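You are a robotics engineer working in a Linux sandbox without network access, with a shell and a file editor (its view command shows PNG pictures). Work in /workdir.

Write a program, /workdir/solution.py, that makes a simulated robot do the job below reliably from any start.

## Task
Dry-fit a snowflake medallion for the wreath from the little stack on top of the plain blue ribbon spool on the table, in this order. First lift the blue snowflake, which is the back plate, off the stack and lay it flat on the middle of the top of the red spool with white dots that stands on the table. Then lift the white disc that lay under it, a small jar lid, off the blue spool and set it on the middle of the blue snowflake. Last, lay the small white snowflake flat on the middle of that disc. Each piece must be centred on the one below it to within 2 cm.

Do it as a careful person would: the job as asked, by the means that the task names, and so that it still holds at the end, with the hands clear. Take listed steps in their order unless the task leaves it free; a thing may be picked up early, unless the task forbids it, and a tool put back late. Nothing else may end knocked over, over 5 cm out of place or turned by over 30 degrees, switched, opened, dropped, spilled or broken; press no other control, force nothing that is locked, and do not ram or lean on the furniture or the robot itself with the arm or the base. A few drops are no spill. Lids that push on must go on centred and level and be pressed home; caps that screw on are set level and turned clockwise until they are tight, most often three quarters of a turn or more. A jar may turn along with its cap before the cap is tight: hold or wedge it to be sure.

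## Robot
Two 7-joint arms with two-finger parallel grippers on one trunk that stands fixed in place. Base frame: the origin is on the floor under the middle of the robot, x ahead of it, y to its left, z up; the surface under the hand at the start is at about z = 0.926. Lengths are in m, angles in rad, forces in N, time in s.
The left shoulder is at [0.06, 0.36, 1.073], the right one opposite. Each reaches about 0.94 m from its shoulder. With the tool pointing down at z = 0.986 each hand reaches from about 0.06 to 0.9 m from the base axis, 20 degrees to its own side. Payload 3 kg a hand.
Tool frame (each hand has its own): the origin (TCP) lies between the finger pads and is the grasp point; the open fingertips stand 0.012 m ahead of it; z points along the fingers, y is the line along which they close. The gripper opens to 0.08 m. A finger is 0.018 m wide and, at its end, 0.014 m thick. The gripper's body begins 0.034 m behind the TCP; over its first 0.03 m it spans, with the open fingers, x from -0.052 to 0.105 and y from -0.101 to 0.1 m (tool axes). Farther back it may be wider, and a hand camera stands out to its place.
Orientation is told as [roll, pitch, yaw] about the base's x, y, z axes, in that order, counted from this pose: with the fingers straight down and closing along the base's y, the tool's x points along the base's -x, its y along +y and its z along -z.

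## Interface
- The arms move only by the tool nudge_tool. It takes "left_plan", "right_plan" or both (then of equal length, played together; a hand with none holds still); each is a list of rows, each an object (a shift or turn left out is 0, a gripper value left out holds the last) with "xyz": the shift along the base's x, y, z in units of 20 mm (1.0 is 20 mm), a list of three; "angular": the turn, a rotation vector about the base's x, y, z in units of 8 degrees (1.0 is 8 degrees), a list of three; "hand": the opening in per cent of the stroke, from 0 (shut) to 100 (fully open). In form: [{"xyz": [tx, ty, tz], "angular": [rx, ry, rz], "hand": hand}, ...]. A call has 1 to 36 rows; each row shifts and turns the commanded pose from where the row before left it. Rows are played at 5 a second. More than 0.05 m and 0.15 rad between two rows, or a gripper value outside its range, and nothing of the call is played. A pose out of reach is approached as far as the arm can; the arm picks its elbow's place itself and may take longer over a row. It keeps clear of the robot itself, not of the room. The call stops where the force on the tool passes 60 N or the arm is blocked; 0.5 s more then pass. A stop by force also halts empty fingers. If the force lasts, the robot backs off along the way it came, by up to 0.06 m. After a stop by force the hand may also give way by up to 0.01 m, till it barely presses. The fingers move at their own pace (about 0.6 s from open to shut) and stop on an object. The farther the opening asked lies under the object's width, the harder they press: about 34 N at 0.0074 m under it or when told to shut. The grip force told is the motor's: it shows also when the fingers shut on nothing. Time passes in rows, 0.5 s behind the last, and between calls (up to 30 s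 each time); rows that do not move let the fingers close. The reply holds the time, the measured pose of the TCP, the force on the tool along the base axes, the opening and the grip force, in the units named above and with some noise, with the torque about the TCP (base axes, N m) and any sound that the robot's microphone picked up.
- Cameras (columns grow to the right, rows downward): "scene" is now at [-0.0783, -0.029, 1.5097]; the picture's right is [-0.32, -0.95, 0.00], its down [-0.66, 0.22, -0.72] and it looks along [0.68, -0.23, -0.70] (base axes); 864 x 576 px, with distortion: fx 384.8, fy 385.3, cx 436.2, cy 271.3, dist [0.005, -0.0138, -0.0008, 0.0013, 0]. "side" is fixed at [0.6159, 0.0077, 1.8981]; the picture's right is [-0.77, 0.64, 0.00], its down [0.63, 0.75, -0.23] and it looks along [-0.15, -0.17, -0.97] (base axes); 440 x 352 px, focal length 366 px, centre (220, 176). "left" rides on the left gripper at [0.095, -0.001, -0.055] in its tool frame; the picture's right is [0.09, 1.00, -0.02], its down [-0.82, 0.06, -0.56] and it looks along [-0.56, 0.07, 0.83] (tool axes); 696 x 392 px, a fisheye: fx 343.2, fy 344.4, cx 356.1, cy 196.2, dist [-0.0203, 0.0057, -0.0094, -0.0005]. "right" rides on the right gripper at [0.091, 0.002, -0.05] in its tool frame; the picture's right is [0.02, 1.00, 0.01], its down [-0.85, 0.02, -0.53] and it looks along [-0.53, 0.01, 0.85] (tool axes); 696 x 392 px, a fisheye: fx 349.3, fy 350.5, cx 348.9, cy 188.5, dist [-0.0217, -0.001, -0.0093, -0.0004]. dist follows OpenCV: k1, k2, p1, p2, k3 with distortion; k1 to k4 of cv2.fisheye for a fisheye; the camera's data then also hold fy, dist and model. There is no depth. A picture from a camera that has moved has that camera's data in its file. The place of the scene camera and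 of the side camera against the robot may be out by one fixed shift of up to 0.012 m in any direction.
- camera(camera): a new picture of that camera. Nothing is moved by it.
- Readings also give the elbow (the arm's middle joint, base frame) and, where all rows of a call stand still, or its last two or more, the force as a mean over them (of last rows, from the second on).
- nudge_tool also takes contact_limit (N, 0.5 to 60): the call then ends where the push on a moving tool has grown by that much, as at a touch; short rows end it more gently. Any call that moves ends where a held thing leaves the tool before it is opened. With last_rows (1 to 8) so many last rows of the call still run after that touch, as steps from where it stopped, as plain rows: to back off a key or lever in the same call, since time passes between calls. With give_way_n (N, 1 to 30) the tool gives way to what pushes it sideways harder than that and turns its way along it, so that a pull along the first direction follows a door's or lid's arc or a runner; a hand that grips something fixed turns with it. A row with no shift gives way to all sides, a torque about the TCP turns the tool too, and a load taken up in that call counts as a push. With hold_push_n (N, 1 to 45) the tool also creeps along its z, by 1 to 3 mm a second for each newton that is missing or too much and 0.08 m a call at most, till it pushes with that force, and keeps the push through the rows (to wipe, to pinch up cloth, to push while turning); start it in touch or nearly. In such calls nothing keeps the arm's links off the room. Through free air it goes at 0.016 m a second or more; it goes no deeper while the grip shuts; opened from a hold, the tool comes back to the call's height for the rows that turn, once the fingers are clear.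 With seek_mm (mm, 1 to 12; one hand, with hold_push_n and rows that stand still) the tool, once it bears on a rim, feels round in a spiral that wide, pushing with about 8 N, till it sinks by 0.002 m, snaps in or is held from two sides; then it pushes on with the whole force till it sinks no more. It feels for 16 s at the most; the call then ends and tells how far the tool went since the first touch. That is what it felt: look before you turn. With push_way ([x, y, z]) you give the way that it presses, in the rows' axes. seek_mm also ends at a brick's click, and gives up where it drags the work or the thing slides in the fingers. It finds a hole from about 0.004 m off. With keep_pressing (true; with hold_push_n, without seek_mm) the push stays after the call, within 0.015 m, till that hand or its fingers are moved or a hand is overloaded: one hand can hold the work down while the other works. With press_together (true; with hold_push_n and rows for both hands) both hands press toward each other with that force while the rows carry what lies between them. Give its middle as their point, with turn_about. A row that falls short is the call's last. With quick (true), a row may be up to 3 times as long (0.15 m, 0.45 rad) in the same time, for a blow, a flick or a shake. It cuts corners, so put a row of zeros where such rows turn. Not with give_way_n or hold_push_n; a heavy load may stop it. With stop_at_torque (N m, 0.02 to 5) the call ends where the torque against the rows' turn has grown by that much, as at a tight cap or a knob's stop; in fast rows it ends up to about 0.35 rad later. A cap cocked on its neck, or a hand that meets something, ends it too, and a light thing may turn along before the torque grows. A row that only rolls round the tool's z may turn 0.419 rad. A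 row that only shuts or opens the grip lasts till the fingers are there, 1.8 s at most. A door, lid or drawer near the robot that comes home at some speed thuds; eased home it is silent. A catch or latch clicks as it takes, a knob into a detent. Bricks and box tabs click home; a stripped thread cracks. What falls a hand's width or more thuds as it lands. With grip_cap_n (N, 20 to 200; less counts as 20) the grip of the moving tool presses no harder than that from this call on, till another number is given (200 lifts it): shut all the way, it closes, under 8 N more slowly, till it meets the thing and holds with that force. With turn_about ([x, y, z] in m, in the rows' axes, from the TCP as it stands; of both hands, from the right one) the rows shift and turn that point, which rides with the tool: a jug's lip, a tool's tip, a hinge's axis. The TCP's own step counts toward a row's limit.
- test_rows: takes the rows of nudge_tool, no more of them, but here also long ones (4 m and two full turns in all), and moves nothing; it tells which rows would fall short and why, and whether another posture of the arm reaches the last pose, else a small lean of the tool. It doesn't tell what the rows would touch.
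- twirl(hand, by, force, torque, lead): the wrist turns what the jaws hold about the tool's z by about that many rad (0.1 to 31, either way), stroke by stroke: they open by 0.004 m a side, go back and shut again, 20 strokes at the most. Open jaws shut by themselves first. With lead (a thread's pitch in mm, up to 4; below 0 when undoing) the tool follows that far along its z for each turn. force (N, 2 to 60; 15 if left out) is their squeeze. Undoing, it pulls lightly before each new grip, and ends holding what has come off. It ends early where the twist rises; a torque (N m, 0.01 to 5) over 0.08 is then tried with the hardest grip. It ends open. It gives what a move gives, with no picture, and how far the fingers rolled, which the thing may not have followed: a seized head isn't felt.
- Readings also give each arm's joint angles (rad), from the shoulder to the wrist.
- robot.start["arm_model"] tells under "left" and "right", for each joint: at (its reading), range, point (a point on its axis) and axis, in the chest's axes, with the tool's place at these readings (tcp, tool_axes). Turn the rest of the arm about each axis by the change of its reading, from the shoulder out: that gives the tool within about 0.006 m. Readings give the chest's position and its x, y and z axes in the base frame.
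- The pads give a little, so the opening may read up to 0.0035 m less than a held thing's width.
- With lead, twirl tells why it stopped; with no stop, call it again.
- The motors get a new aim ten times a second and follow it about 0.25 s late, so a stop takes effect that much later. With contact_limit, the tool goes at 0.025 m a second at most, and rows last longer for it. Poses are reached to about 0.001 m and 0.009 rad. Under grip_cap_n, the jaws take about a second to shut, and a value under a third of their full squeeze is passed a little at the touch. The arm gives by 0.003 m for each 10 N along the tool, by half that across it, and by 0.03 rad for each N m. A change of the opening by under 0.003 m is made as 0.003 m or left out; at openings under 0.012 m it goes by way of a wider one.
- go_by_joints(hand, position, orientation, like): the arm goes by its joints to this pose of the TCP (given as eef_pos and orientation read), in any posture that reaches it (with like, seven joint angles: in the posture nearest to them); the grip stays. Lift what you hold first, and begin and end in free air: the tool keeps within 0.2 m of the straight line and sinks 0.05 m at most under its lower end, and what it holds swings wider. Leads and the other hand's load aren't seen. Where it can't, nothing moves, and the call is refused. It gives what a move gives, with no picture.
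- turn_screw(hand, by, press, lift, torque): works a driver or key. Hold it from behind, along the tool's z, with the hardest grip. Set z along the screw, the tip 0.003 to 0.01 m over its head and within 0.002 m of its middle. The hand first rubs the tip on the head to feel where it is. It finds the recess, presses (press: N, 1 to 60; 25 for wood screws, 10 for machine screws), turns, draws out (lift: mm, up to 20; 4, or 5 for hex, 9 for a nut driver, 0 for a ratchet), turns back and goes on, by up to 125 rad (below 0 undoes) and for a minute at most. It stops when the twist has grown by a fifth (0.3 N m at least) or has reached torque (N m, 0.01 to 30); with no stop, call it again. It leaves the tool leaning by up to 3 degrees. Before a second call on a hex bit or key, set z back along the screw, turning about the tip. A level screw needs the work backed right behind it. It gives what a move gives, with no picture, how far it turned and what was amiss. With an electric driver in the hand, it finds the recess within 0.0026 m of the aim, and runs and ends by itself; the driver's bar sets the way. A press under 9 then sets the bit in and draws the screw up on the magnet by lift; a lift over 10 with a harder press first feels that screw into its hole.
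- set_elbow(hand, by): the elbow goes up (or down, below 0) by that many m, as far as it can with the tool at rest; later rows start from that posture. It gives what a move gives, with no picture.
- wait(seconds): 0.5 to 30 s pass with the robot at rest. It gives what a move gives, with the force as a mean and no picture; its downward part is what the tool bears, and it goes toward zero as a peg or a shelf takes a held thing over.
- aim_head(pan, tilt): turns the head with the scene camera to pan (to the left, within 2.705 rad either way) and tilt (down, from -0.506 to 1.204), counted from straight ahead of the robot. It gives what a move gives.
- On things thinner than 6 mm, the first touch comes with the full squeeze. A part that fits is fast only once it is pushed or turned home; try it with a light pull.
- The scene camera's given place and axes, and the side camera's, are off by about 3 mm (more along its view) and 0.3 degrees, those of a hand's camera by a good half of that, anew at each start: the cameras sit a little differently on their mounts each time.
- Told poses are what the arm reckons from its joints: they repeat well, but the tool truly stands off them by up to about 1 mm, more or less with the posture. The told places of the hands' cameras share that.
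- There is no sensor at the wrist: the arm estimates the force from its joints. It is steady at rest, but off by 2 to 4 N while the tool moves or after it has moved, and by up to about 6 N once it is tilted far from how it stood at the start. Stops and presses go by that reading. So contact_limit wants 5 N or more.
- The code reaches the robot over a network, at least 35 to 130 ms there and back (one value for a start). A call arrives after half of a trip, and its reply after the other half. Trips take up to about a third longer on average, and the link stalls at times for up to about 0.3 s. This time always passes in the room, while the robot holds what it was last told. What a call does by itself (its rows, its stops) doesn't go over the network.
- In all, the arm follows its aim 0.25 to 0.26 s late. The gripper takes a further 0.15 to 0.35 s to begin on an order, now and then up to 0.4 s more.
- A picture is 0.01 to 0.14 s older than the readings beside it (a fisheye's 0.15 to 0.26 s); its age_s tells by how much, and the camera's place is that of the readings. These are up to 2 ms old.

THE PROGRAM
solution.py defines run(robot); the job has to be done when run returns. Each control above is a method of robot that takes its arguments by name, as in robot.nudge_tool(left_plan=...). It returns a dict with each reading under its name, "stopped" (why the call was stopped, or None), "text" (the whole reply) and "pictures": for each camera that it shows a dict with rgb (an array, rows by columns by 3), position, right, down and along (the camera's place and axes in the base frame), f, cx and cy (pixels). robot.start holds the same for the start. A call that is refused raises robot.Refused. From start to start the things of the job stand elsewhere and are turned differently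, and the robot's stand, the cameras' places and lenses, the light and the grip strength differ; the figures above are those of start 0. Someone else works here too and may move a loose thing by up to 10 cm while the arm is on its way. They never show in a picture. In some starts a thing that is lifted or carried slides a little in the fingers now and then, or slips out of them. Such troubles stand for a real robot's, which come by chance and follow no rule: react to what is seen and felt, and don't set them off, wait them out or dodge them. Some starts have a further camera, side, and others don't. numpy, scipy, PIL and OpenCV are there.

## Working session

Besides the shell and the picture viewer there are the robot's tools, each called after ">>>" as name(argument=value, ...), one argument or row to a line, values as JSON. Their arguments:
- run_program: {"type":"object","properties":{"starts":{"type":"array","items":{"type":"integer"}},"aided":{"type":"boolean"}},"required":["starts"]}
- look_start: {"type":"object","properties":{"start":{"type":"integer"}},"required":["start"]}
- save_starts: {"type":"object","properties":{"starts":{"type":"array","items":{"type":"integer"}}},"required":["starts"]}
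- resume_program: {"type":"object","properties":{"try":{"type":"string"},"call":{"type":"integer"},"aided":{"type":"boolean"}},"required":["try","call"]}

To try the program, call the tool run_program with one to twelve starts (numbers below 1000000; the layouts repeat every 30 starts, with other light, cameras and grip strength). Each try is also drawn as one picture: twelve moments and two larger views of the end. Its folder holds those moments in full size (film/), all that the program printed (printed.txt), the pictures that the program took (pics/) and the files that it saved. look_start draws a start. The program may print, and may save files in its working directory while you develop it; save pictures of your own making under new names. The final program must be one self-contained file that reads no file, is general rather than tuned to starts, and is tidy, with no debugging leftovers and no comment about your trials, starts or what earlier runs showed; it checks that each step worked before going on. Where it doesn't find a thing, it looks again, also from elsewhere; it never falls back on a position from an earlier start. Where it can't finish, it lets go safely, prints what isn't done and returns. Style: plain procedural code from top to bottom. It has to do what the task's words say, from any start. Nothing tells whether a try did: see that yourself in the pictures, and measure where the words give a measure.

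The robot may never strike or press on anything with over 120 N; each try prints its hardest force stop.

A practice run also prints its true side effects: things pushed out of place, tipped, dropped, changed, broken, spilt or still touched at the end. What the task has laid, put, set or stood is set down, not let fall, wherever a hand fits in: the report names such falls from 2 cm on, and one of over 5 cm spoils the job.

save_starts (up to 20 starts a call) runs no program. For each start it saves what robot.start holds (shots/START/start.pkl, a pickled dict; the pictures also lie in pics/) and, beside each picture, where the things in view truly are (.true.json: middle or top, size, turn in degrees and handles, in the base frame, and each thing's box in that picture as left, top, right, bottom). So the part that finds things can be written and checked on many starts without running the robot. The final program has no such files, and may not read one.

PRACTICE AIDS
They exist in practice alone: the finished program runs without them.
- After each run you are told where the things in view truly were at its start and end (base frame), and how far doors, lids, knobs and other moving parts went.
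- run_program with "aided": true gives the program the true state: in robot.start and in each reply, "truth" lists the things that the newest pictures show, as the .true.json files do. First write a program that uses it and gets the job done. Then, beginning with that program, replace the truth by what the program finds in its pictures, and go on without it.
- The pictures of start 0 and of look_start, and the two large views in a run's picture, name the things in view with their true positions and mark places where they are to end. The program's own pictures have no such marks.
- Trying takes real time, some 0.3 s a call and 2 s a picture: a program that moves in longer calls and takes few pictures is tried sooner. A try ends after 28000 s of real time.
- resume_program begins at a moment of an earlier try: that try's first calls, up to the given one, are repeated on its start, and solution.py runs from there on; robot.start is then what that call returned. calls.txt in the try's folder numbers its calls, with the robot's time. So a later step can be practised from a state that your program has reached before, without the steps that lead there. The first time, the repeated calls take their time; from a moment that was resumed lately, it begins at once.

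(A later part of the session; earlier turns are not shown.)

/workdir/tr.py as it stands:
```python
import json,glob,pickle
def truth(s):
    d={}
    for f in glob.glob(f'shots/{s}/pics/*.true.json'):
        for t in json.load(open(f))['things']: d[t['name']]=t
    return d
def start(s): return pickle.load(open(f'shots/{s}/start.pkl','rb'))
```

```bash
cd /workdir; python3 -c "
from tr import *
for s in range(40):
    d=truth(s); st=start(s)
    g=lambda n:d.get(n,{})
    b,r,l,w,p=[g(n) for n in ['blue snowflake ornament','spare dotted ribbon spool','white jar lid','white snowflake ornament','spare plain ribbon spool']]
    print(s,'B',b.get('centre'),b.get('yaw'),b.get('tilt'),b.get('size'),'L',l.get('centre'),l.get('size'),l.get('tilt'),'P',p.get('centre'),p.get('size'),'R',r.get('centre'),'W',w.get('centre'),w.get('tilt'), 'side' in st['pictures'])
"
python3 -c "
from tr import *
import collections
c=collections.Counter()
for s in range(40):
    for n in truth(s): c[n]+=1
print(c)
"
python3 -c "
from tr import *
import cv2,numpy as np
for k in range(4):
    ims=[]
    for s in range(k*10,k*10+10):
        im=start(s)['pictures']['scene']['rgb'][:,:,::-1].copy()
        cv2.putText(im,str(s),(10,560),0,1.5,(0,255,255),3)
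        ims.append(cv2.resize(im,(648,432),interpolation=cv2.INTER_AREA))
    ims+=[ims[0]*0]*2
    cv2.imwrite(f'pics/scenes{k}.png',np.vstack([np.hstack(ims[i*3:i*3+3]) for i in range(4)]))
"
```

```text
0 B [0.677, 0.076, 1.016] -95.0 0 [0.073, 0.063, 0.004] L [0.677, 0.076, 1.008] [0.051, 0.051, 0.013] 0 P [0.677, 0.076, 0.965] [0.108, 0.108, 0.073] R [0.757, -0.113, 0.965] W [0.458, -0.315, 0.928] 0 True
1 B [0.648, 0.163, 1.036] -86.0 0 [0.073, 0.063, 0.004] L [0.648, 0.163, 1.028] [0.051, 0.051, 0.013] 0 P [0.648, 0.163, 0.983] [0.107, 0.107, 0.075] R [0.768, -0.022, 0.983] W [0.427, 0.086, 0.946] 0 True
2 B [0.69, 0.026, 1.064] -96.0 0 [0.072, 0.062, 0.004] L [0.69, 0.026, 1.055] [0.05, 0.05, 0.014] 0 P [0.69, 0.026, 1.01] [0.105, 0.105, 0.077] R [0.642, -0.23, 1.01] W [0.4, -0.281, 0.972] 0 True
3 B [0.692, -0.093, 0.821] -94.0 16 [0.064, 0.056, 0.004] L [0.699, -0.062, 0.816] [0.045, 0.045, 0.011] 0 P [0.707, 0.008, 0.843] [0.095, 0.095, 0.064] R [0.776, -0.16, 0.843] W [0.512, -0.191, 0.81] 0 True
4 B [0.692, 0.133, 0.972] -91.0 0 [0.07, 0.06, 0.004] L [0.692, 0.133, 0.964] [0.049, 0.049, 0.012] 0 P [0.692, 0.133, 0.923] [0.102, 0.102, 0.07] R [0.728, -0.085, 0.923] W [0.422, -0.126, 0.888] 0 True
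5 B [0.694, 0.117, 0.968] -89.0 0 [0.07, 0.061, 0.004] L [0.694, 0.117, 0.96] [0.049, 0.049, 0.012] 0 P [0.694, 0.117, 0.918] [0.103, 0.103, 0.07] R [0.676, -0.128, 0.918] W [0.538, -0.244, 0.883] 0 True
6 B [0.665, 0.092, 0.918] -90.0 0 [0.066, 0.057, 0.004] L [0.665, 0.092, 0.911] [0.046, 0.046, 0.012] 0 P [0.665, 0.092, 0.872] [0.097, 0.097, 0.066] R [0.655, -0.187, 0.872] W [0.36, -0.098, 0.839] 0 True
7 B [0.63, 0.038, 0.998] -92.0 0 [0.071, 0.062, 0.004] L [0.63, 0.038, 0.99] [0.05, 0.05, 0.013] 0 P [0.63, 0.038, 0.948] [0.105, 0.105, 0.071] R [0.714, -0.107, 0.948] W [0.422, -0.274, 0.912] 0 True
8 B [0.67, 0.071, 1.004] -90.0 0 [0.072, 0.062, 0.004] L [0.67, 0.071, 0.996] [0.05, 0.05, 0.013] 0 P [0.67, 0.071, 0.954] [0.106, 0.106, 0.072] R [0.732, -0.074, 0.954] W [0.483, -0.019, 0.918] 0 True
9 B [0.694, 0.135, 0.918] -90.0 0 [0.066, 0.057, 0.004] L [0.694, 0.135, 0.91] [0.046, 0.046, 0.012] 0 P [0.694, 0.135, 0.871] [0.097, 0.097, 0.066] R [0.761, -0.029, 0.871] W [0.535, -0.127, 0.838] 0 True
10 B [0.631, -0.098, 0.809] -96.0 14 [0.064, 0.055, 0.004] L [0.632, -0.06, 0.805] [0.045, 0.044, 0.011] 0 P [0.637, 0.01, 0.831] [0.094, 0.094, 0.064] R [0.635, -0.277, 0.831] W [0.347, -0.065, 0.799] 0 True
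11 B [0.648, 0.106, 0.838] -74.0 0 [0.065, 0.056, 0.004] L [0.654, 0.114, 0.83] [0.046, 0.045, 0.011] 0 P [0.647, 0.185, 0.857] [0.096, 0.096, 0.065] R [0.638, -0.02, 0.857] W [0.545, -0.107, 0.825] 0 True
12 B [0.691, 0.088, 0.823] -89.0 0 [0.064, 0.055, 0.004] L [0.689, 0.099, 0.815] [0.045, 0.044, 0.011] 0 P [0.683, 0.169, 0.841] [0.094, 0.094, 0.064] R [0.671, 0.012, 0.841] W [0.426, -0.125, 0.809] 0 True
13 B [0.7, 0.145, 0.918] -90.0 0 [0.066, 0.057, 0.004] L [0.7, 0.145, 0.91] [0.046, 0.046, 0.012] 0 P [0.7, 0.145, 0.871] [0.096, 0.096, 0.066] R [0.788, -0.11, 0.871] W [0.55, -0.059, 0.839] 0 True
14 B [0.719, 0.11, 0.916] -91.0 0 [0.066, 0.057, 0.004] L [0.719, 0.11, 0.908] [0.046, 0.046, 0.012] 0 P [0.719, 0.11, 0.87] [0.097, 0.097, 0.066] R [0.73, -0.027, 0.87] W [0.468, 0.008, 0.837] 0 True
15 B [0.702, 0.006, 0.807] -100.0 13 [0.063, 0.055, 0.004] L [0.694, 0.049, 0.804] [0.044, 0.044, 0.011] 0 P [0.69, 0.119, 0.83] [0.093, 0.093, 0.063] R [0.666, -0.152, 0.83] W [0.541, -0.176, 0.798] 0 True
16 B [0.659, 0.1, 1.05] -86.0 0 [0.072, 0.063, 0.004] L [0.659, 0.1, 1.041] [0.051, 0.051, 0.013] 0 P [0.659, 0.1, 0.997] [0.107, 0.107, 0.075] R [0.675, -0.059, 0.997] W [0.365, -0.107, 0.959] 0 True
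17 B [0.688, 0.087, 0.919] -95.0 0 [0.065, 0.056, 0.004] L [0.688, 0.087, 0.912] [0.046, 0.045, 0.012] 0 P [0.688, 0.087, 0.872] [0.096, 0.096, 0.067] R [0.677, -0.084, 0.872] W [0.497, -0.093, 0.839] 0 True
18 B [0.726, 0.038, 0.83] -76.0 0 [0.065, 0.056, 0.004] L [0.729, 0.047, 0.822] [0.045, 0.045, 0.011] 0 P [0.723, 0.117, 0.849] [0.095, 0.095, 0.065] R [0.701, -0.031, 0.849] W [0.516, 0.007, 0.817] 0 True
19 B [0.704, 0.051, 1.035] -91.0 0 [0.072, 0.063, 0.004] L [0.704, 0.051, 1.026] [0.051, 0.05, 0.013] 0 P [0.704, 0.051, 0.982] [0.106, 0.106, 0.075] R [0.696, -0.262, 0.982] W [0.421, 0.0, 0.944] 0 True
20 B [0.722, 0.052, 0.833] -93.0 0 [0.064, 0.056, 0.004] L [0.721, 0.061, 0.825] [0.045, 0.045, 0.011] 0 P [0.721, 0.132, 0.852] [0.095, 0.095, 0.064] R [0.725, -0.04, 0.852] W [0.483, 0.146, 0.819] 0 True
21 B [0.66, 0.069, 0.937] -92.0 0 [0.065, 0.057, 0.004] L [0.66, 0.069, 0.929] [0.046, 0.046, 0.012] 0 P [0.66, 0.069, 0.89] [0.096, 0.096, 0.068] R [0.722, -0.062, 0.89] W [0.447, -0.063, 0.856] 0 True
22 B [0.627, 0.208, 1.04] -83.0 0 [0.071, 0.062, 0.004] L [0.627, 0.208, 1.031] [0.05, 0.05, 0.013] 0 P [0.627, 0.208, 0.987] [0.105, 0.105, 0.075] R [0.613, 0.004, 0.987] W [0.368, -0.042, 0.949] 0 True
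23 B [0.697, 0.062, 0.971] -95.0 0 [0.07, 0.061, 0.004] L [0.697, 0.062, 0.963] [0.049, 0.049, 0.012] 0 P [0.697, 0.062, 0.922] [0.103, 0.103, 0.07] R [0.726, -0.24, 0.922] W [0.557, 0.052, 0.886] 0 True
24 B [0.709, 0.081, 0.902] -95.0 0 [0.066, 0.057, 0.004] L [0.709, 0.081, 0.894] [0.046, 0.046, 0.012] 0 P [0.709, 0.081, 0.856] [0.097, 0.097, 0.066] R [0.772, -0.216, 0.856] W [0.501, -0.026, 0.823] 0 True
25 B [0.676, 0.194, 0.941] -86.0 0 [0.066, 0.057, 0.004] L [0.676, 0.194, 0.933] [0.046, 0.046, 0.012] 0 P [0.676, 0.194, 0.893] [0.097, 0.097, 0.068] R [0.655, 0.051, 0.893] W [0.486, 0.183, 0.86] 0 True
26 B [0.65, 0.002, 0.822] -102.0 0 [0.064, 0.055, 0.004] L [0.649, 0.013, 0.814] [0.045, 0.045, 0.011] 0 P [0.655, 0.083, 0.841] [0.094, 0.094, 0.064] R [0.649, -0.136, 0.841] W [0.414, 0.103, 0.809] 0 True
27 B [0.636, 0.082, 1.01] -88.0 0 [0.072, 0.063, 0.004] L [0.636, 0.082, 1.001] [0.051, 0.051, 0.013] 0 P [0.636, 0.082, 0.959] [0.107, 0.107, 0.072] R [0.623, -0.187, 0.959] W [0.398, -0.037, 0.923] 0 True
28 B [0.652, 0.008, 0.984] -94.0 0 [0.07, 0.061, 0.004] L [0.652, 0.008, 0.976] [0.049, 0.049, 0.012] 0 P [0.652, 0.008, 0.934] [0.104, 0.104, 0.07] R [0.677, -0.256, 0.934] W [0.43, 0.057, 0.899] 0 True
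29 B [0.626, 0.133, 0.994] -87.0 0 [0.072, 0.062, 0.004] L [0.626, 0.133, 0.985] [0.05, 0.05, 0.013] 0 P [0.626, 0.133, 0.943] [0.105, 0.105, 0.072] R [0.699, -0.013, 0.943] W [0.396, -0.234, 0.907] 0 True
30 B [0.677, 0.076, 1.016] -95.0 0 [0.073, 0.063, 0.004] L [0.677, 0.076, 1.008] [0.051, 0.051, 0.013] 0 P [0.677, 0.076, 0.965] [0.108, 0.108, 0.073] R [0.757, -0.113, 0.965] W [0.458, -0.315, 0.928] 0 True
31 B [0.648, 0.163, 1.036] -86.0 0 [0.073, 0.063, 0.004] L [0.648, 0.163, 1.028] [0.051, 0.051, 0.013] 0 P [0.648, 0.163, 0.983] [0.107, 0.107, 0.075] R [0.768, -0.022, 0.983] W [0.427, 0.086, 0.946] 0 True
32 B [0.69, 0.026, 1.064] -96.0 0 [0.072, 0.062, 0.004] L [0.69, 0.026, 1.055] [0.05, 0.05, 0.014] 0 P [0.69, 0.026, 1.01] [0.105, 0.105, 0.077] R [0.642, -0.23, 1.01] W [0.4, -0.281, 0.972] 0 True
33 B [0.694, -0.07, 0.824] -88.0 0 [0.064, 0.056, 0.004] L [0.699, -0.062, 0.816] [0.045, 0.045, 0.011] 0 P [0.707, 0.008, 0.843] [0.095, 0.095, 0.064] R [0.776, -0.16, 0.843] W [0.512, -0.191, 0.81] 0 True
34 B [0.692, 0.133, 0.972] -91.0 0 [0.07, 0.06, 0.004] L [0.692, 0.133, 0.964] [0.049, 0.049, 0.012] 0 P [0.692, 0.133, 0.923] [0.102, 0.102, 0.07] R [0.728, -0.085, 0.923] W [0.422, -0.126, 0.888] 0 True
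35 B [0.694, 0.117, 0.968] -89.0 0 [0.07, 0.061, 0.004] L [0.694, 0.117, 0.96] [0.049, 0.049, 0.012] 0 P [0.694, 0.117, 0.918] [0.103, 0.103, 0.07] R [0.676, -0.128, 0.918] W [0.538, -0.244, 0.883] 0 True
36 B [0.665, 0.092, 0.918] -90.0 0 [0.066, 0.057, 0.004] L [0.665, 0.092, 0.911] [0.046, 0.046, 0.012] 0 P [0.665, 0.092, 0.872] [0.097, 0.097, 0.066] R [0.655, -0.187, 0.872] W [0.36, -0.098, 0.839] 0 True
37 B [0.63, 0.038, 0.998] -92.0 0 [0.071, 0.062, 0.004] L [0.63, 0.038, 0.99] [0.05, 0.05, 0.013] 0 P [0.63, 0.038, 0.948] [0.105, 0.105, 0.071] R [0.714, -0.107, 0.948] W [0.422, -0.274, 0.912] 0 True
38 B [0.67, 0.071, 1.004] -90.0 0 [0.072, 0.062, 0.004] L [0.67, 0.071, 0.996] [0.05, 0.05, 0.013] 0 P [0.67, 0.071, 0.954] [0.106, 0.106, 0.072] R [0.732, -0.074, 0.954] W [0.483, -0.019, 0.918] 0 True
39 B [0.694, 0.135, 0.918] -90.0 0 [0.066, 0.057, 0.004] L [0.694, 0.135, 0.91] [0.046, 0.046, 0.012] 0 P [0.694, 0.135, 0.871] [0.097, 0.097, 0.066] R [0.761, -0.029, 0.871] W [0.535, -0.127, 0.838] 0 True
Counter({'blue snowflake ornament': 40, 'spare dotted ribbon spool': 40, 'white jar lid': 40, 'white snowflake ornament': 40, 'spare plain ribbon spool': 40, 'red hat mesh square': 38, 'wire clip jaw': 25, 'wire clip': 25, 'left mouse button': 19, 'cutting mat': 18, 'scroll wheel': 17, 'glue bottle': 12, 'right mouse button': 11, 'mesh petal': 11, 'funnel': 9, 'zip tie': 8, 'mesh square': 7, 'white mesh roll': 5, 'red mesh roll': 3, 'computer mouse': 1})
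```

View /workdir/pics/scenes0.png

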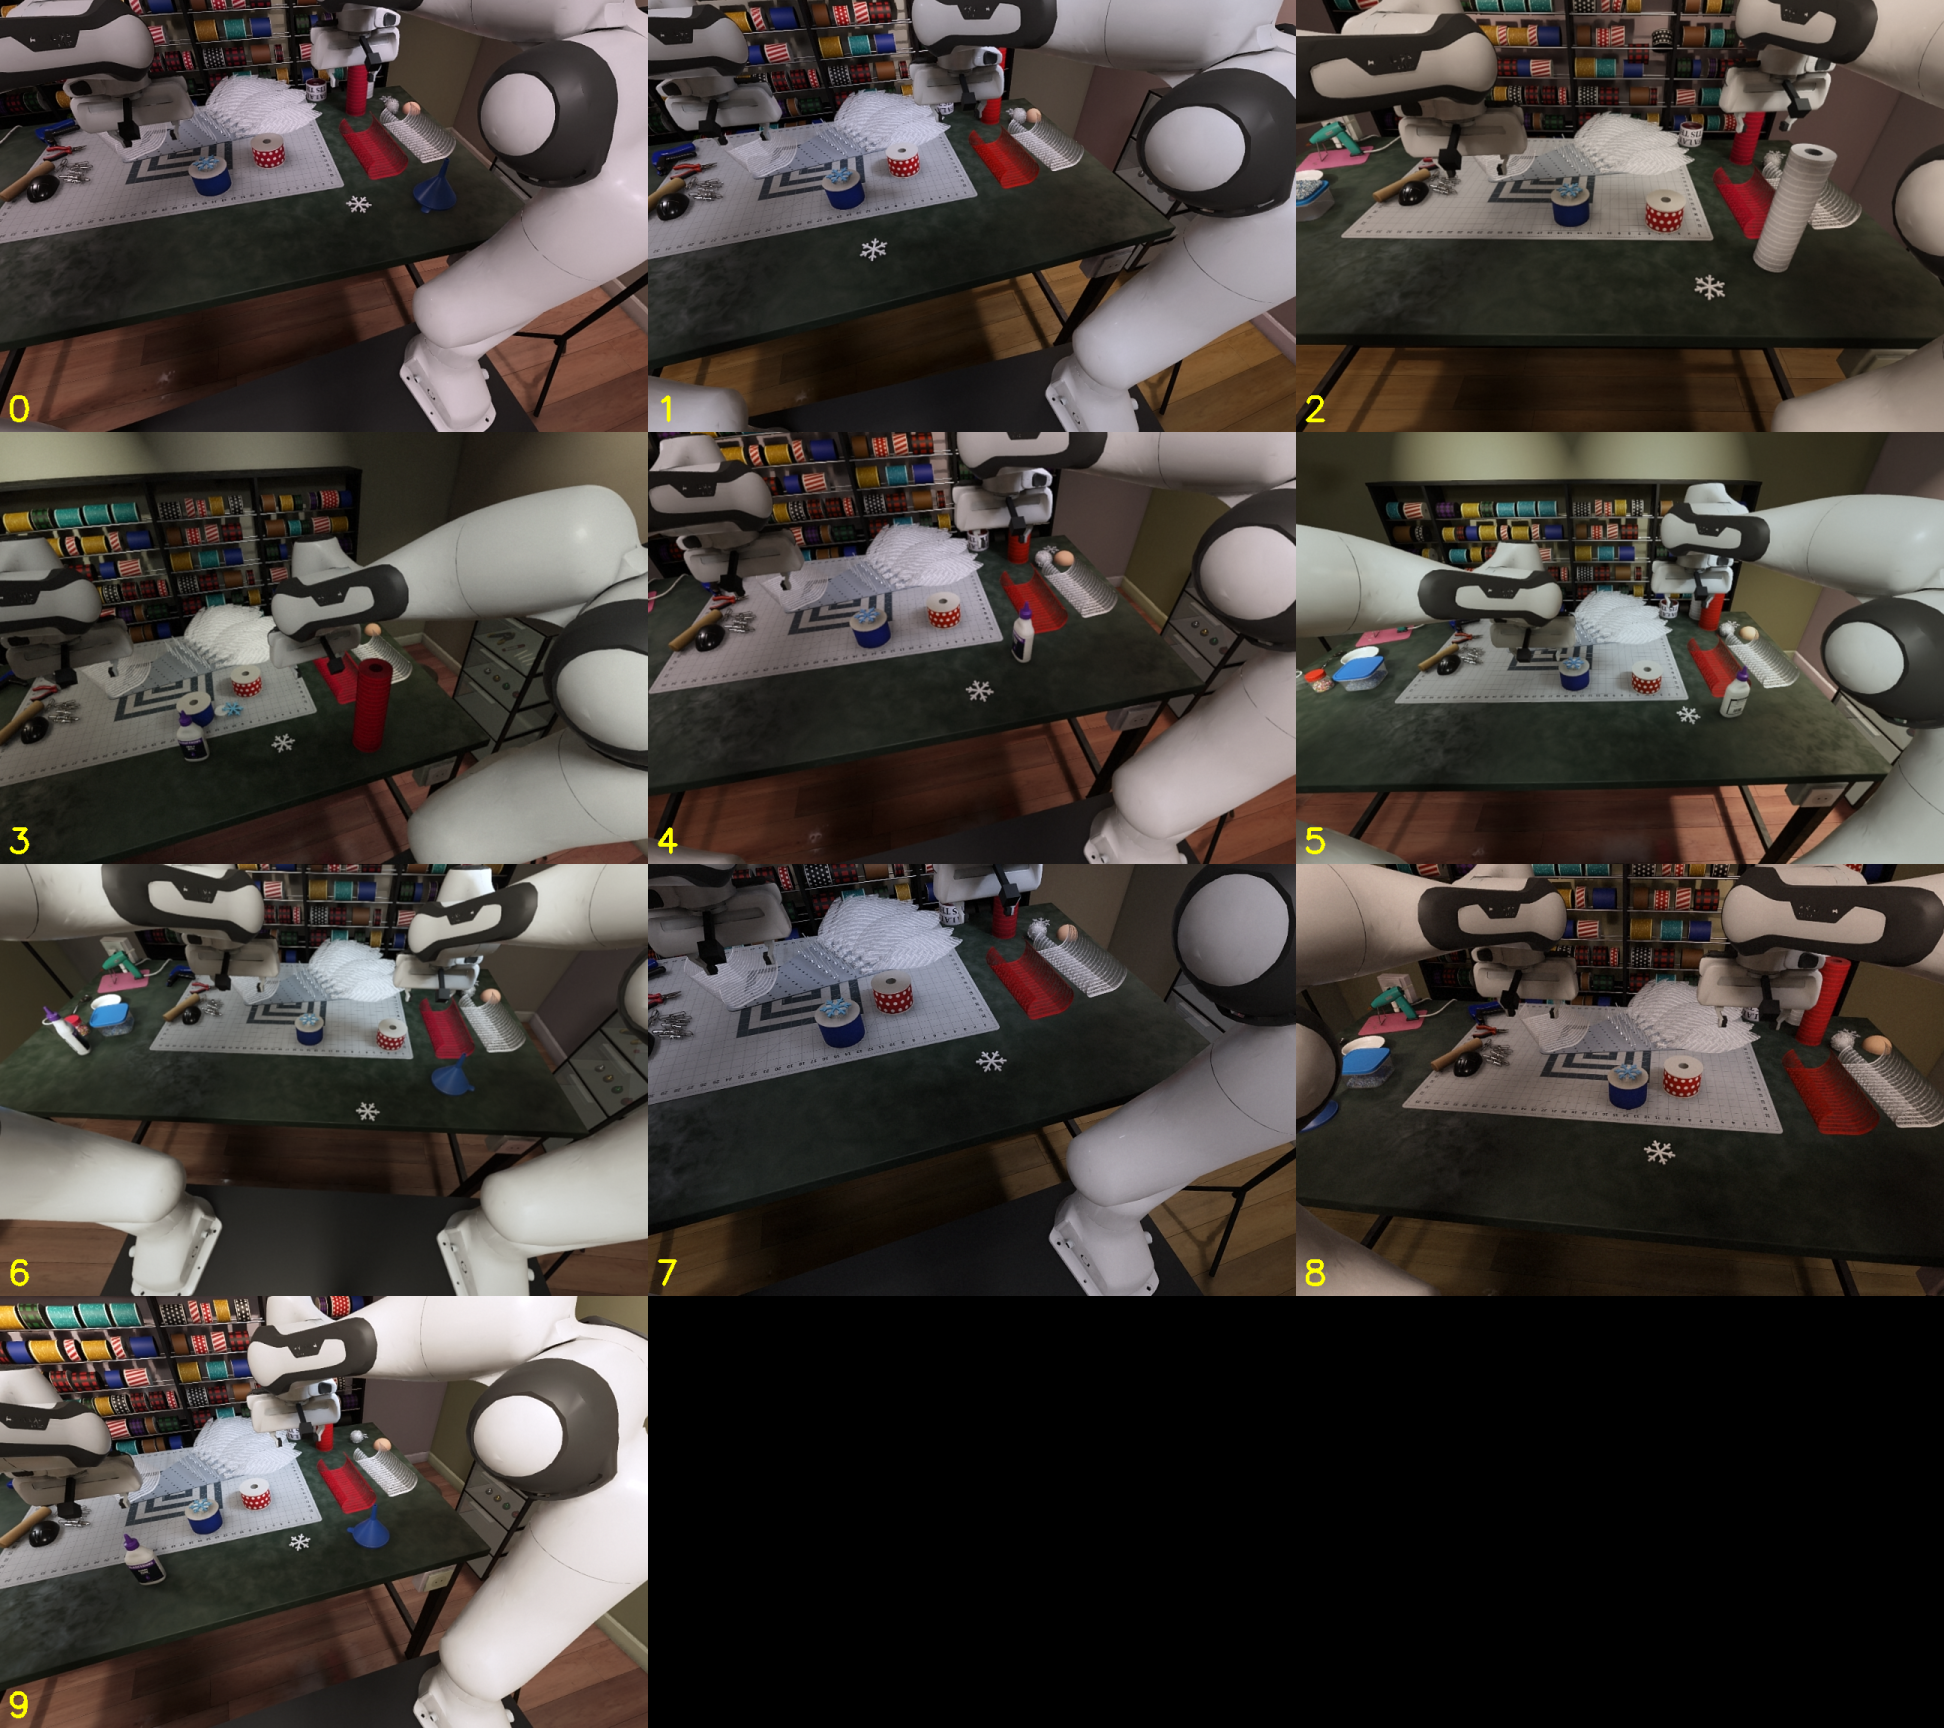

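```bash
cd /workdir; cat > geo.py <<'E'
import numpy as np, cv2
def project(cam, pts):
    p=np.asarray(pts,float)-np.asarray(cam['position'])
    x,y,z=p@np.asarray(cam['right']),p@np.asarray(cam['down']),p@np.asarray(cam['along'])
    fx,fy=cam['f'],cam.get('fy',cam['f'])
    if cam.get('model')=='fisheye':
        k=cam['dist']; r=np.hypot(x,y)+1e-12; t=np.arctan2(r,z)
        d=t*(1+k[0]*t**2+k[1]*t**4+k[2]*t**6+k[3]*t**8)
        a,b=x*d/r,y*d/r
    else:
        a,b=x/z,y/z
        if 'dist' in cam:
            k1,k2,p1,p2,k3=cam['dist']; r2=a*a+b*b; g=1+k1*r2+k2*r2**2+k3*r2**3
            a,b=a*g+2*p1*a*b+p2*(r2+2*a*a),b*g+p1*(r2+2*b*b)+2*p2*a*b
    return np.stack([fx*a+cam['cx'],fy*b+cam['cy']],-1)
E
python3 -c "
from tr import *
from geo import *
rows=[]
for s in [0,3,10,11,12,15,18,20,26]:
    st=start(s); d=truth(s); row=[]
    for c in ['scene','left','right','side']:
        cam=st['pictures'][c]; u,v=project(cam,d['white jar lid']['centre'])
        w=90 if c in('left','right') else 55
        im=cv2.getRectSubPix(cam['rgb'][:,:,::-1].copy(),(2*w,int(1.2*w)),(float(u),float(v)))
        im=cv2.resize(im,(400,240),interpolation=cv2.INTER_CUBIC)
        cv2.putText(im,str(s),(5,25),0,0.8,(0,255,255),2)
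        row.append(im)
    rows.append(np.hstack(row))
cv2.imwrite('pics/odd.png',np.vstack(rows))
"
```

```text
(no output)
```

View /workdir/pics/odd.png

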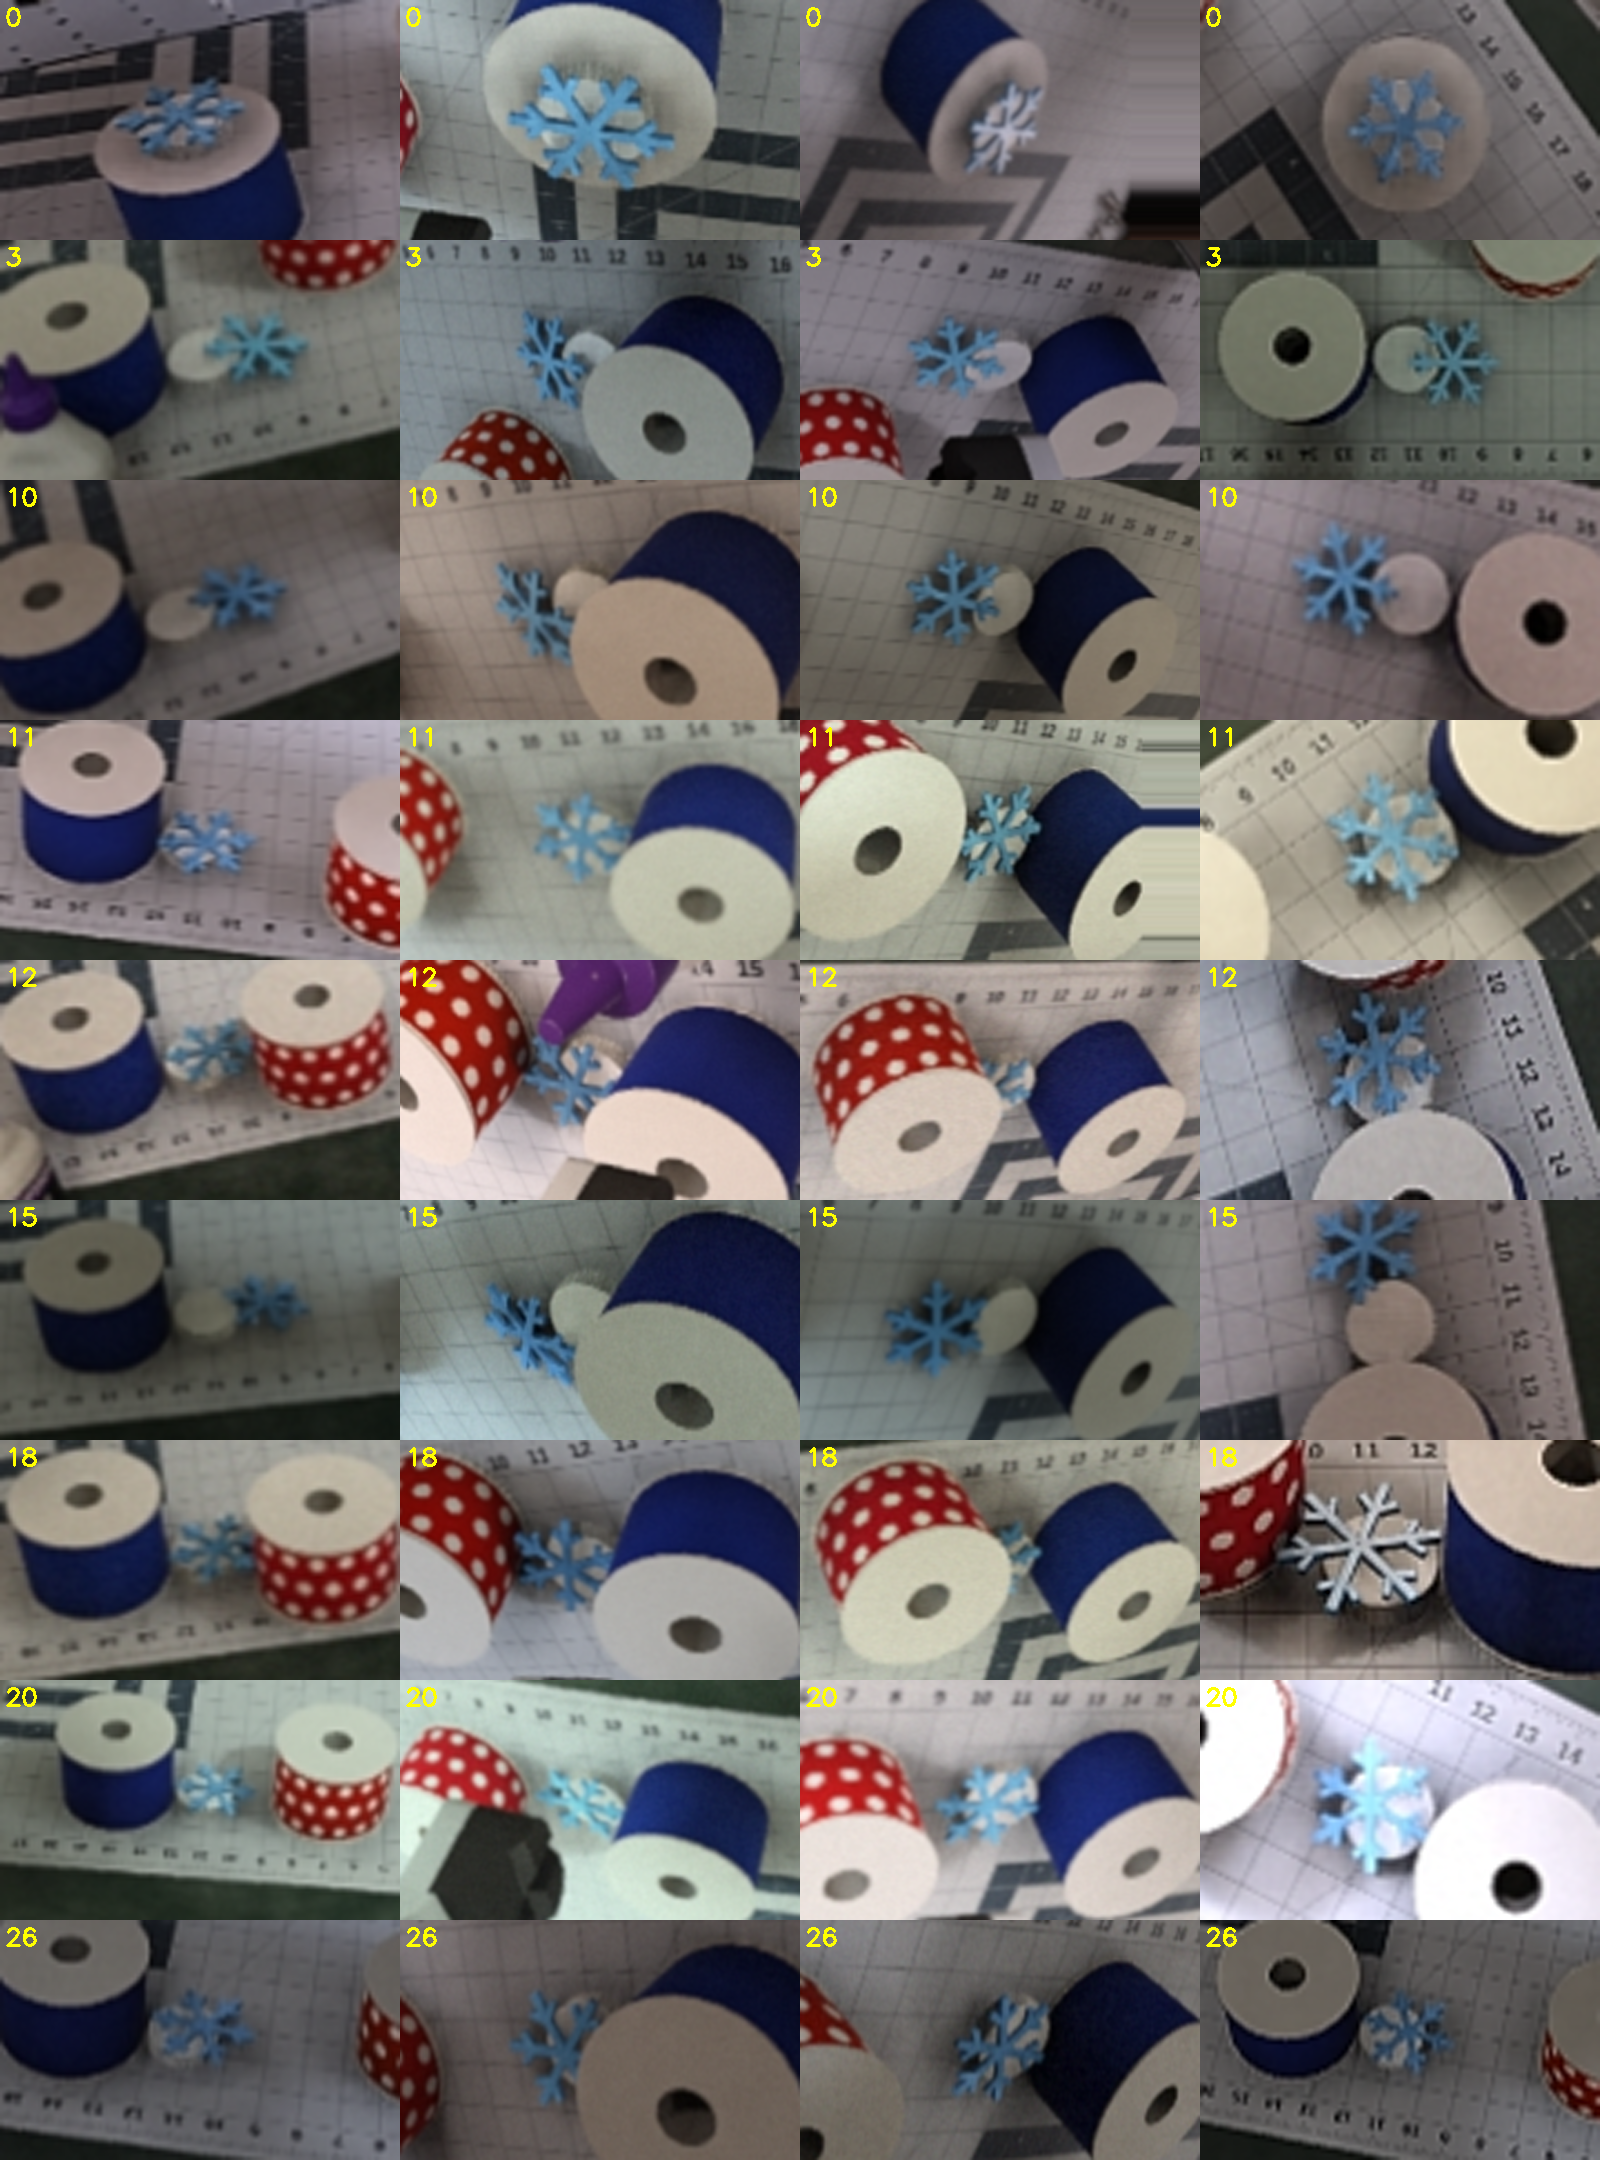

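>>> look_start(
  start=10,
)

```text
time_s: 0.0
left_eef_pos: [0.5556, 0.1833, 1.0437]
left_orientation: [0.0, 0.0, 0.0]
left_ft_force: [0.0, 0.0, 0.0]
left_wrist_torque: [0.0, 0.0, 0.0]
left_opening: 0.08
left_grip_force: 0.0
left_joint angles: [0.246, -0.035, 0.096, 2.185, 0.003, 0.991, 0.339]
left_elbow: [0.127, 0.3351, 1.392]
right_eef_pos: [0.5183, -0.3707, 1.0928]
right_orientation: [0.0, 0.0, 0.0]
right_ft_force: [0.0, 0.0, 0.0]
right_wrist_torque: [0.0, 0.0, 0.0]
right_opening: 0.08
right_grip_force: 0.0
right_joint angles: [-0.014, -0.284, -0.01, 2.323, -0.003, 1.101, -0.021]
right_elbow: [0.05, -0.3608, 1.399]
chest position: [0.0001, 0.0, 1.0729]
chest axes: [[1.0, 0.0, 0.0], [0.0, 1.0, 0.0], [0.0, 0.0, 1.0]]
head pan, tilt: [-0.531, 0.782]
pictures: runs/003_start10/pics/000_scene.png, runs/003_start10/pics/000_right.png, runs/003_start10/pics/000_left.png, runs/003_start10/pics/000_side.png
```

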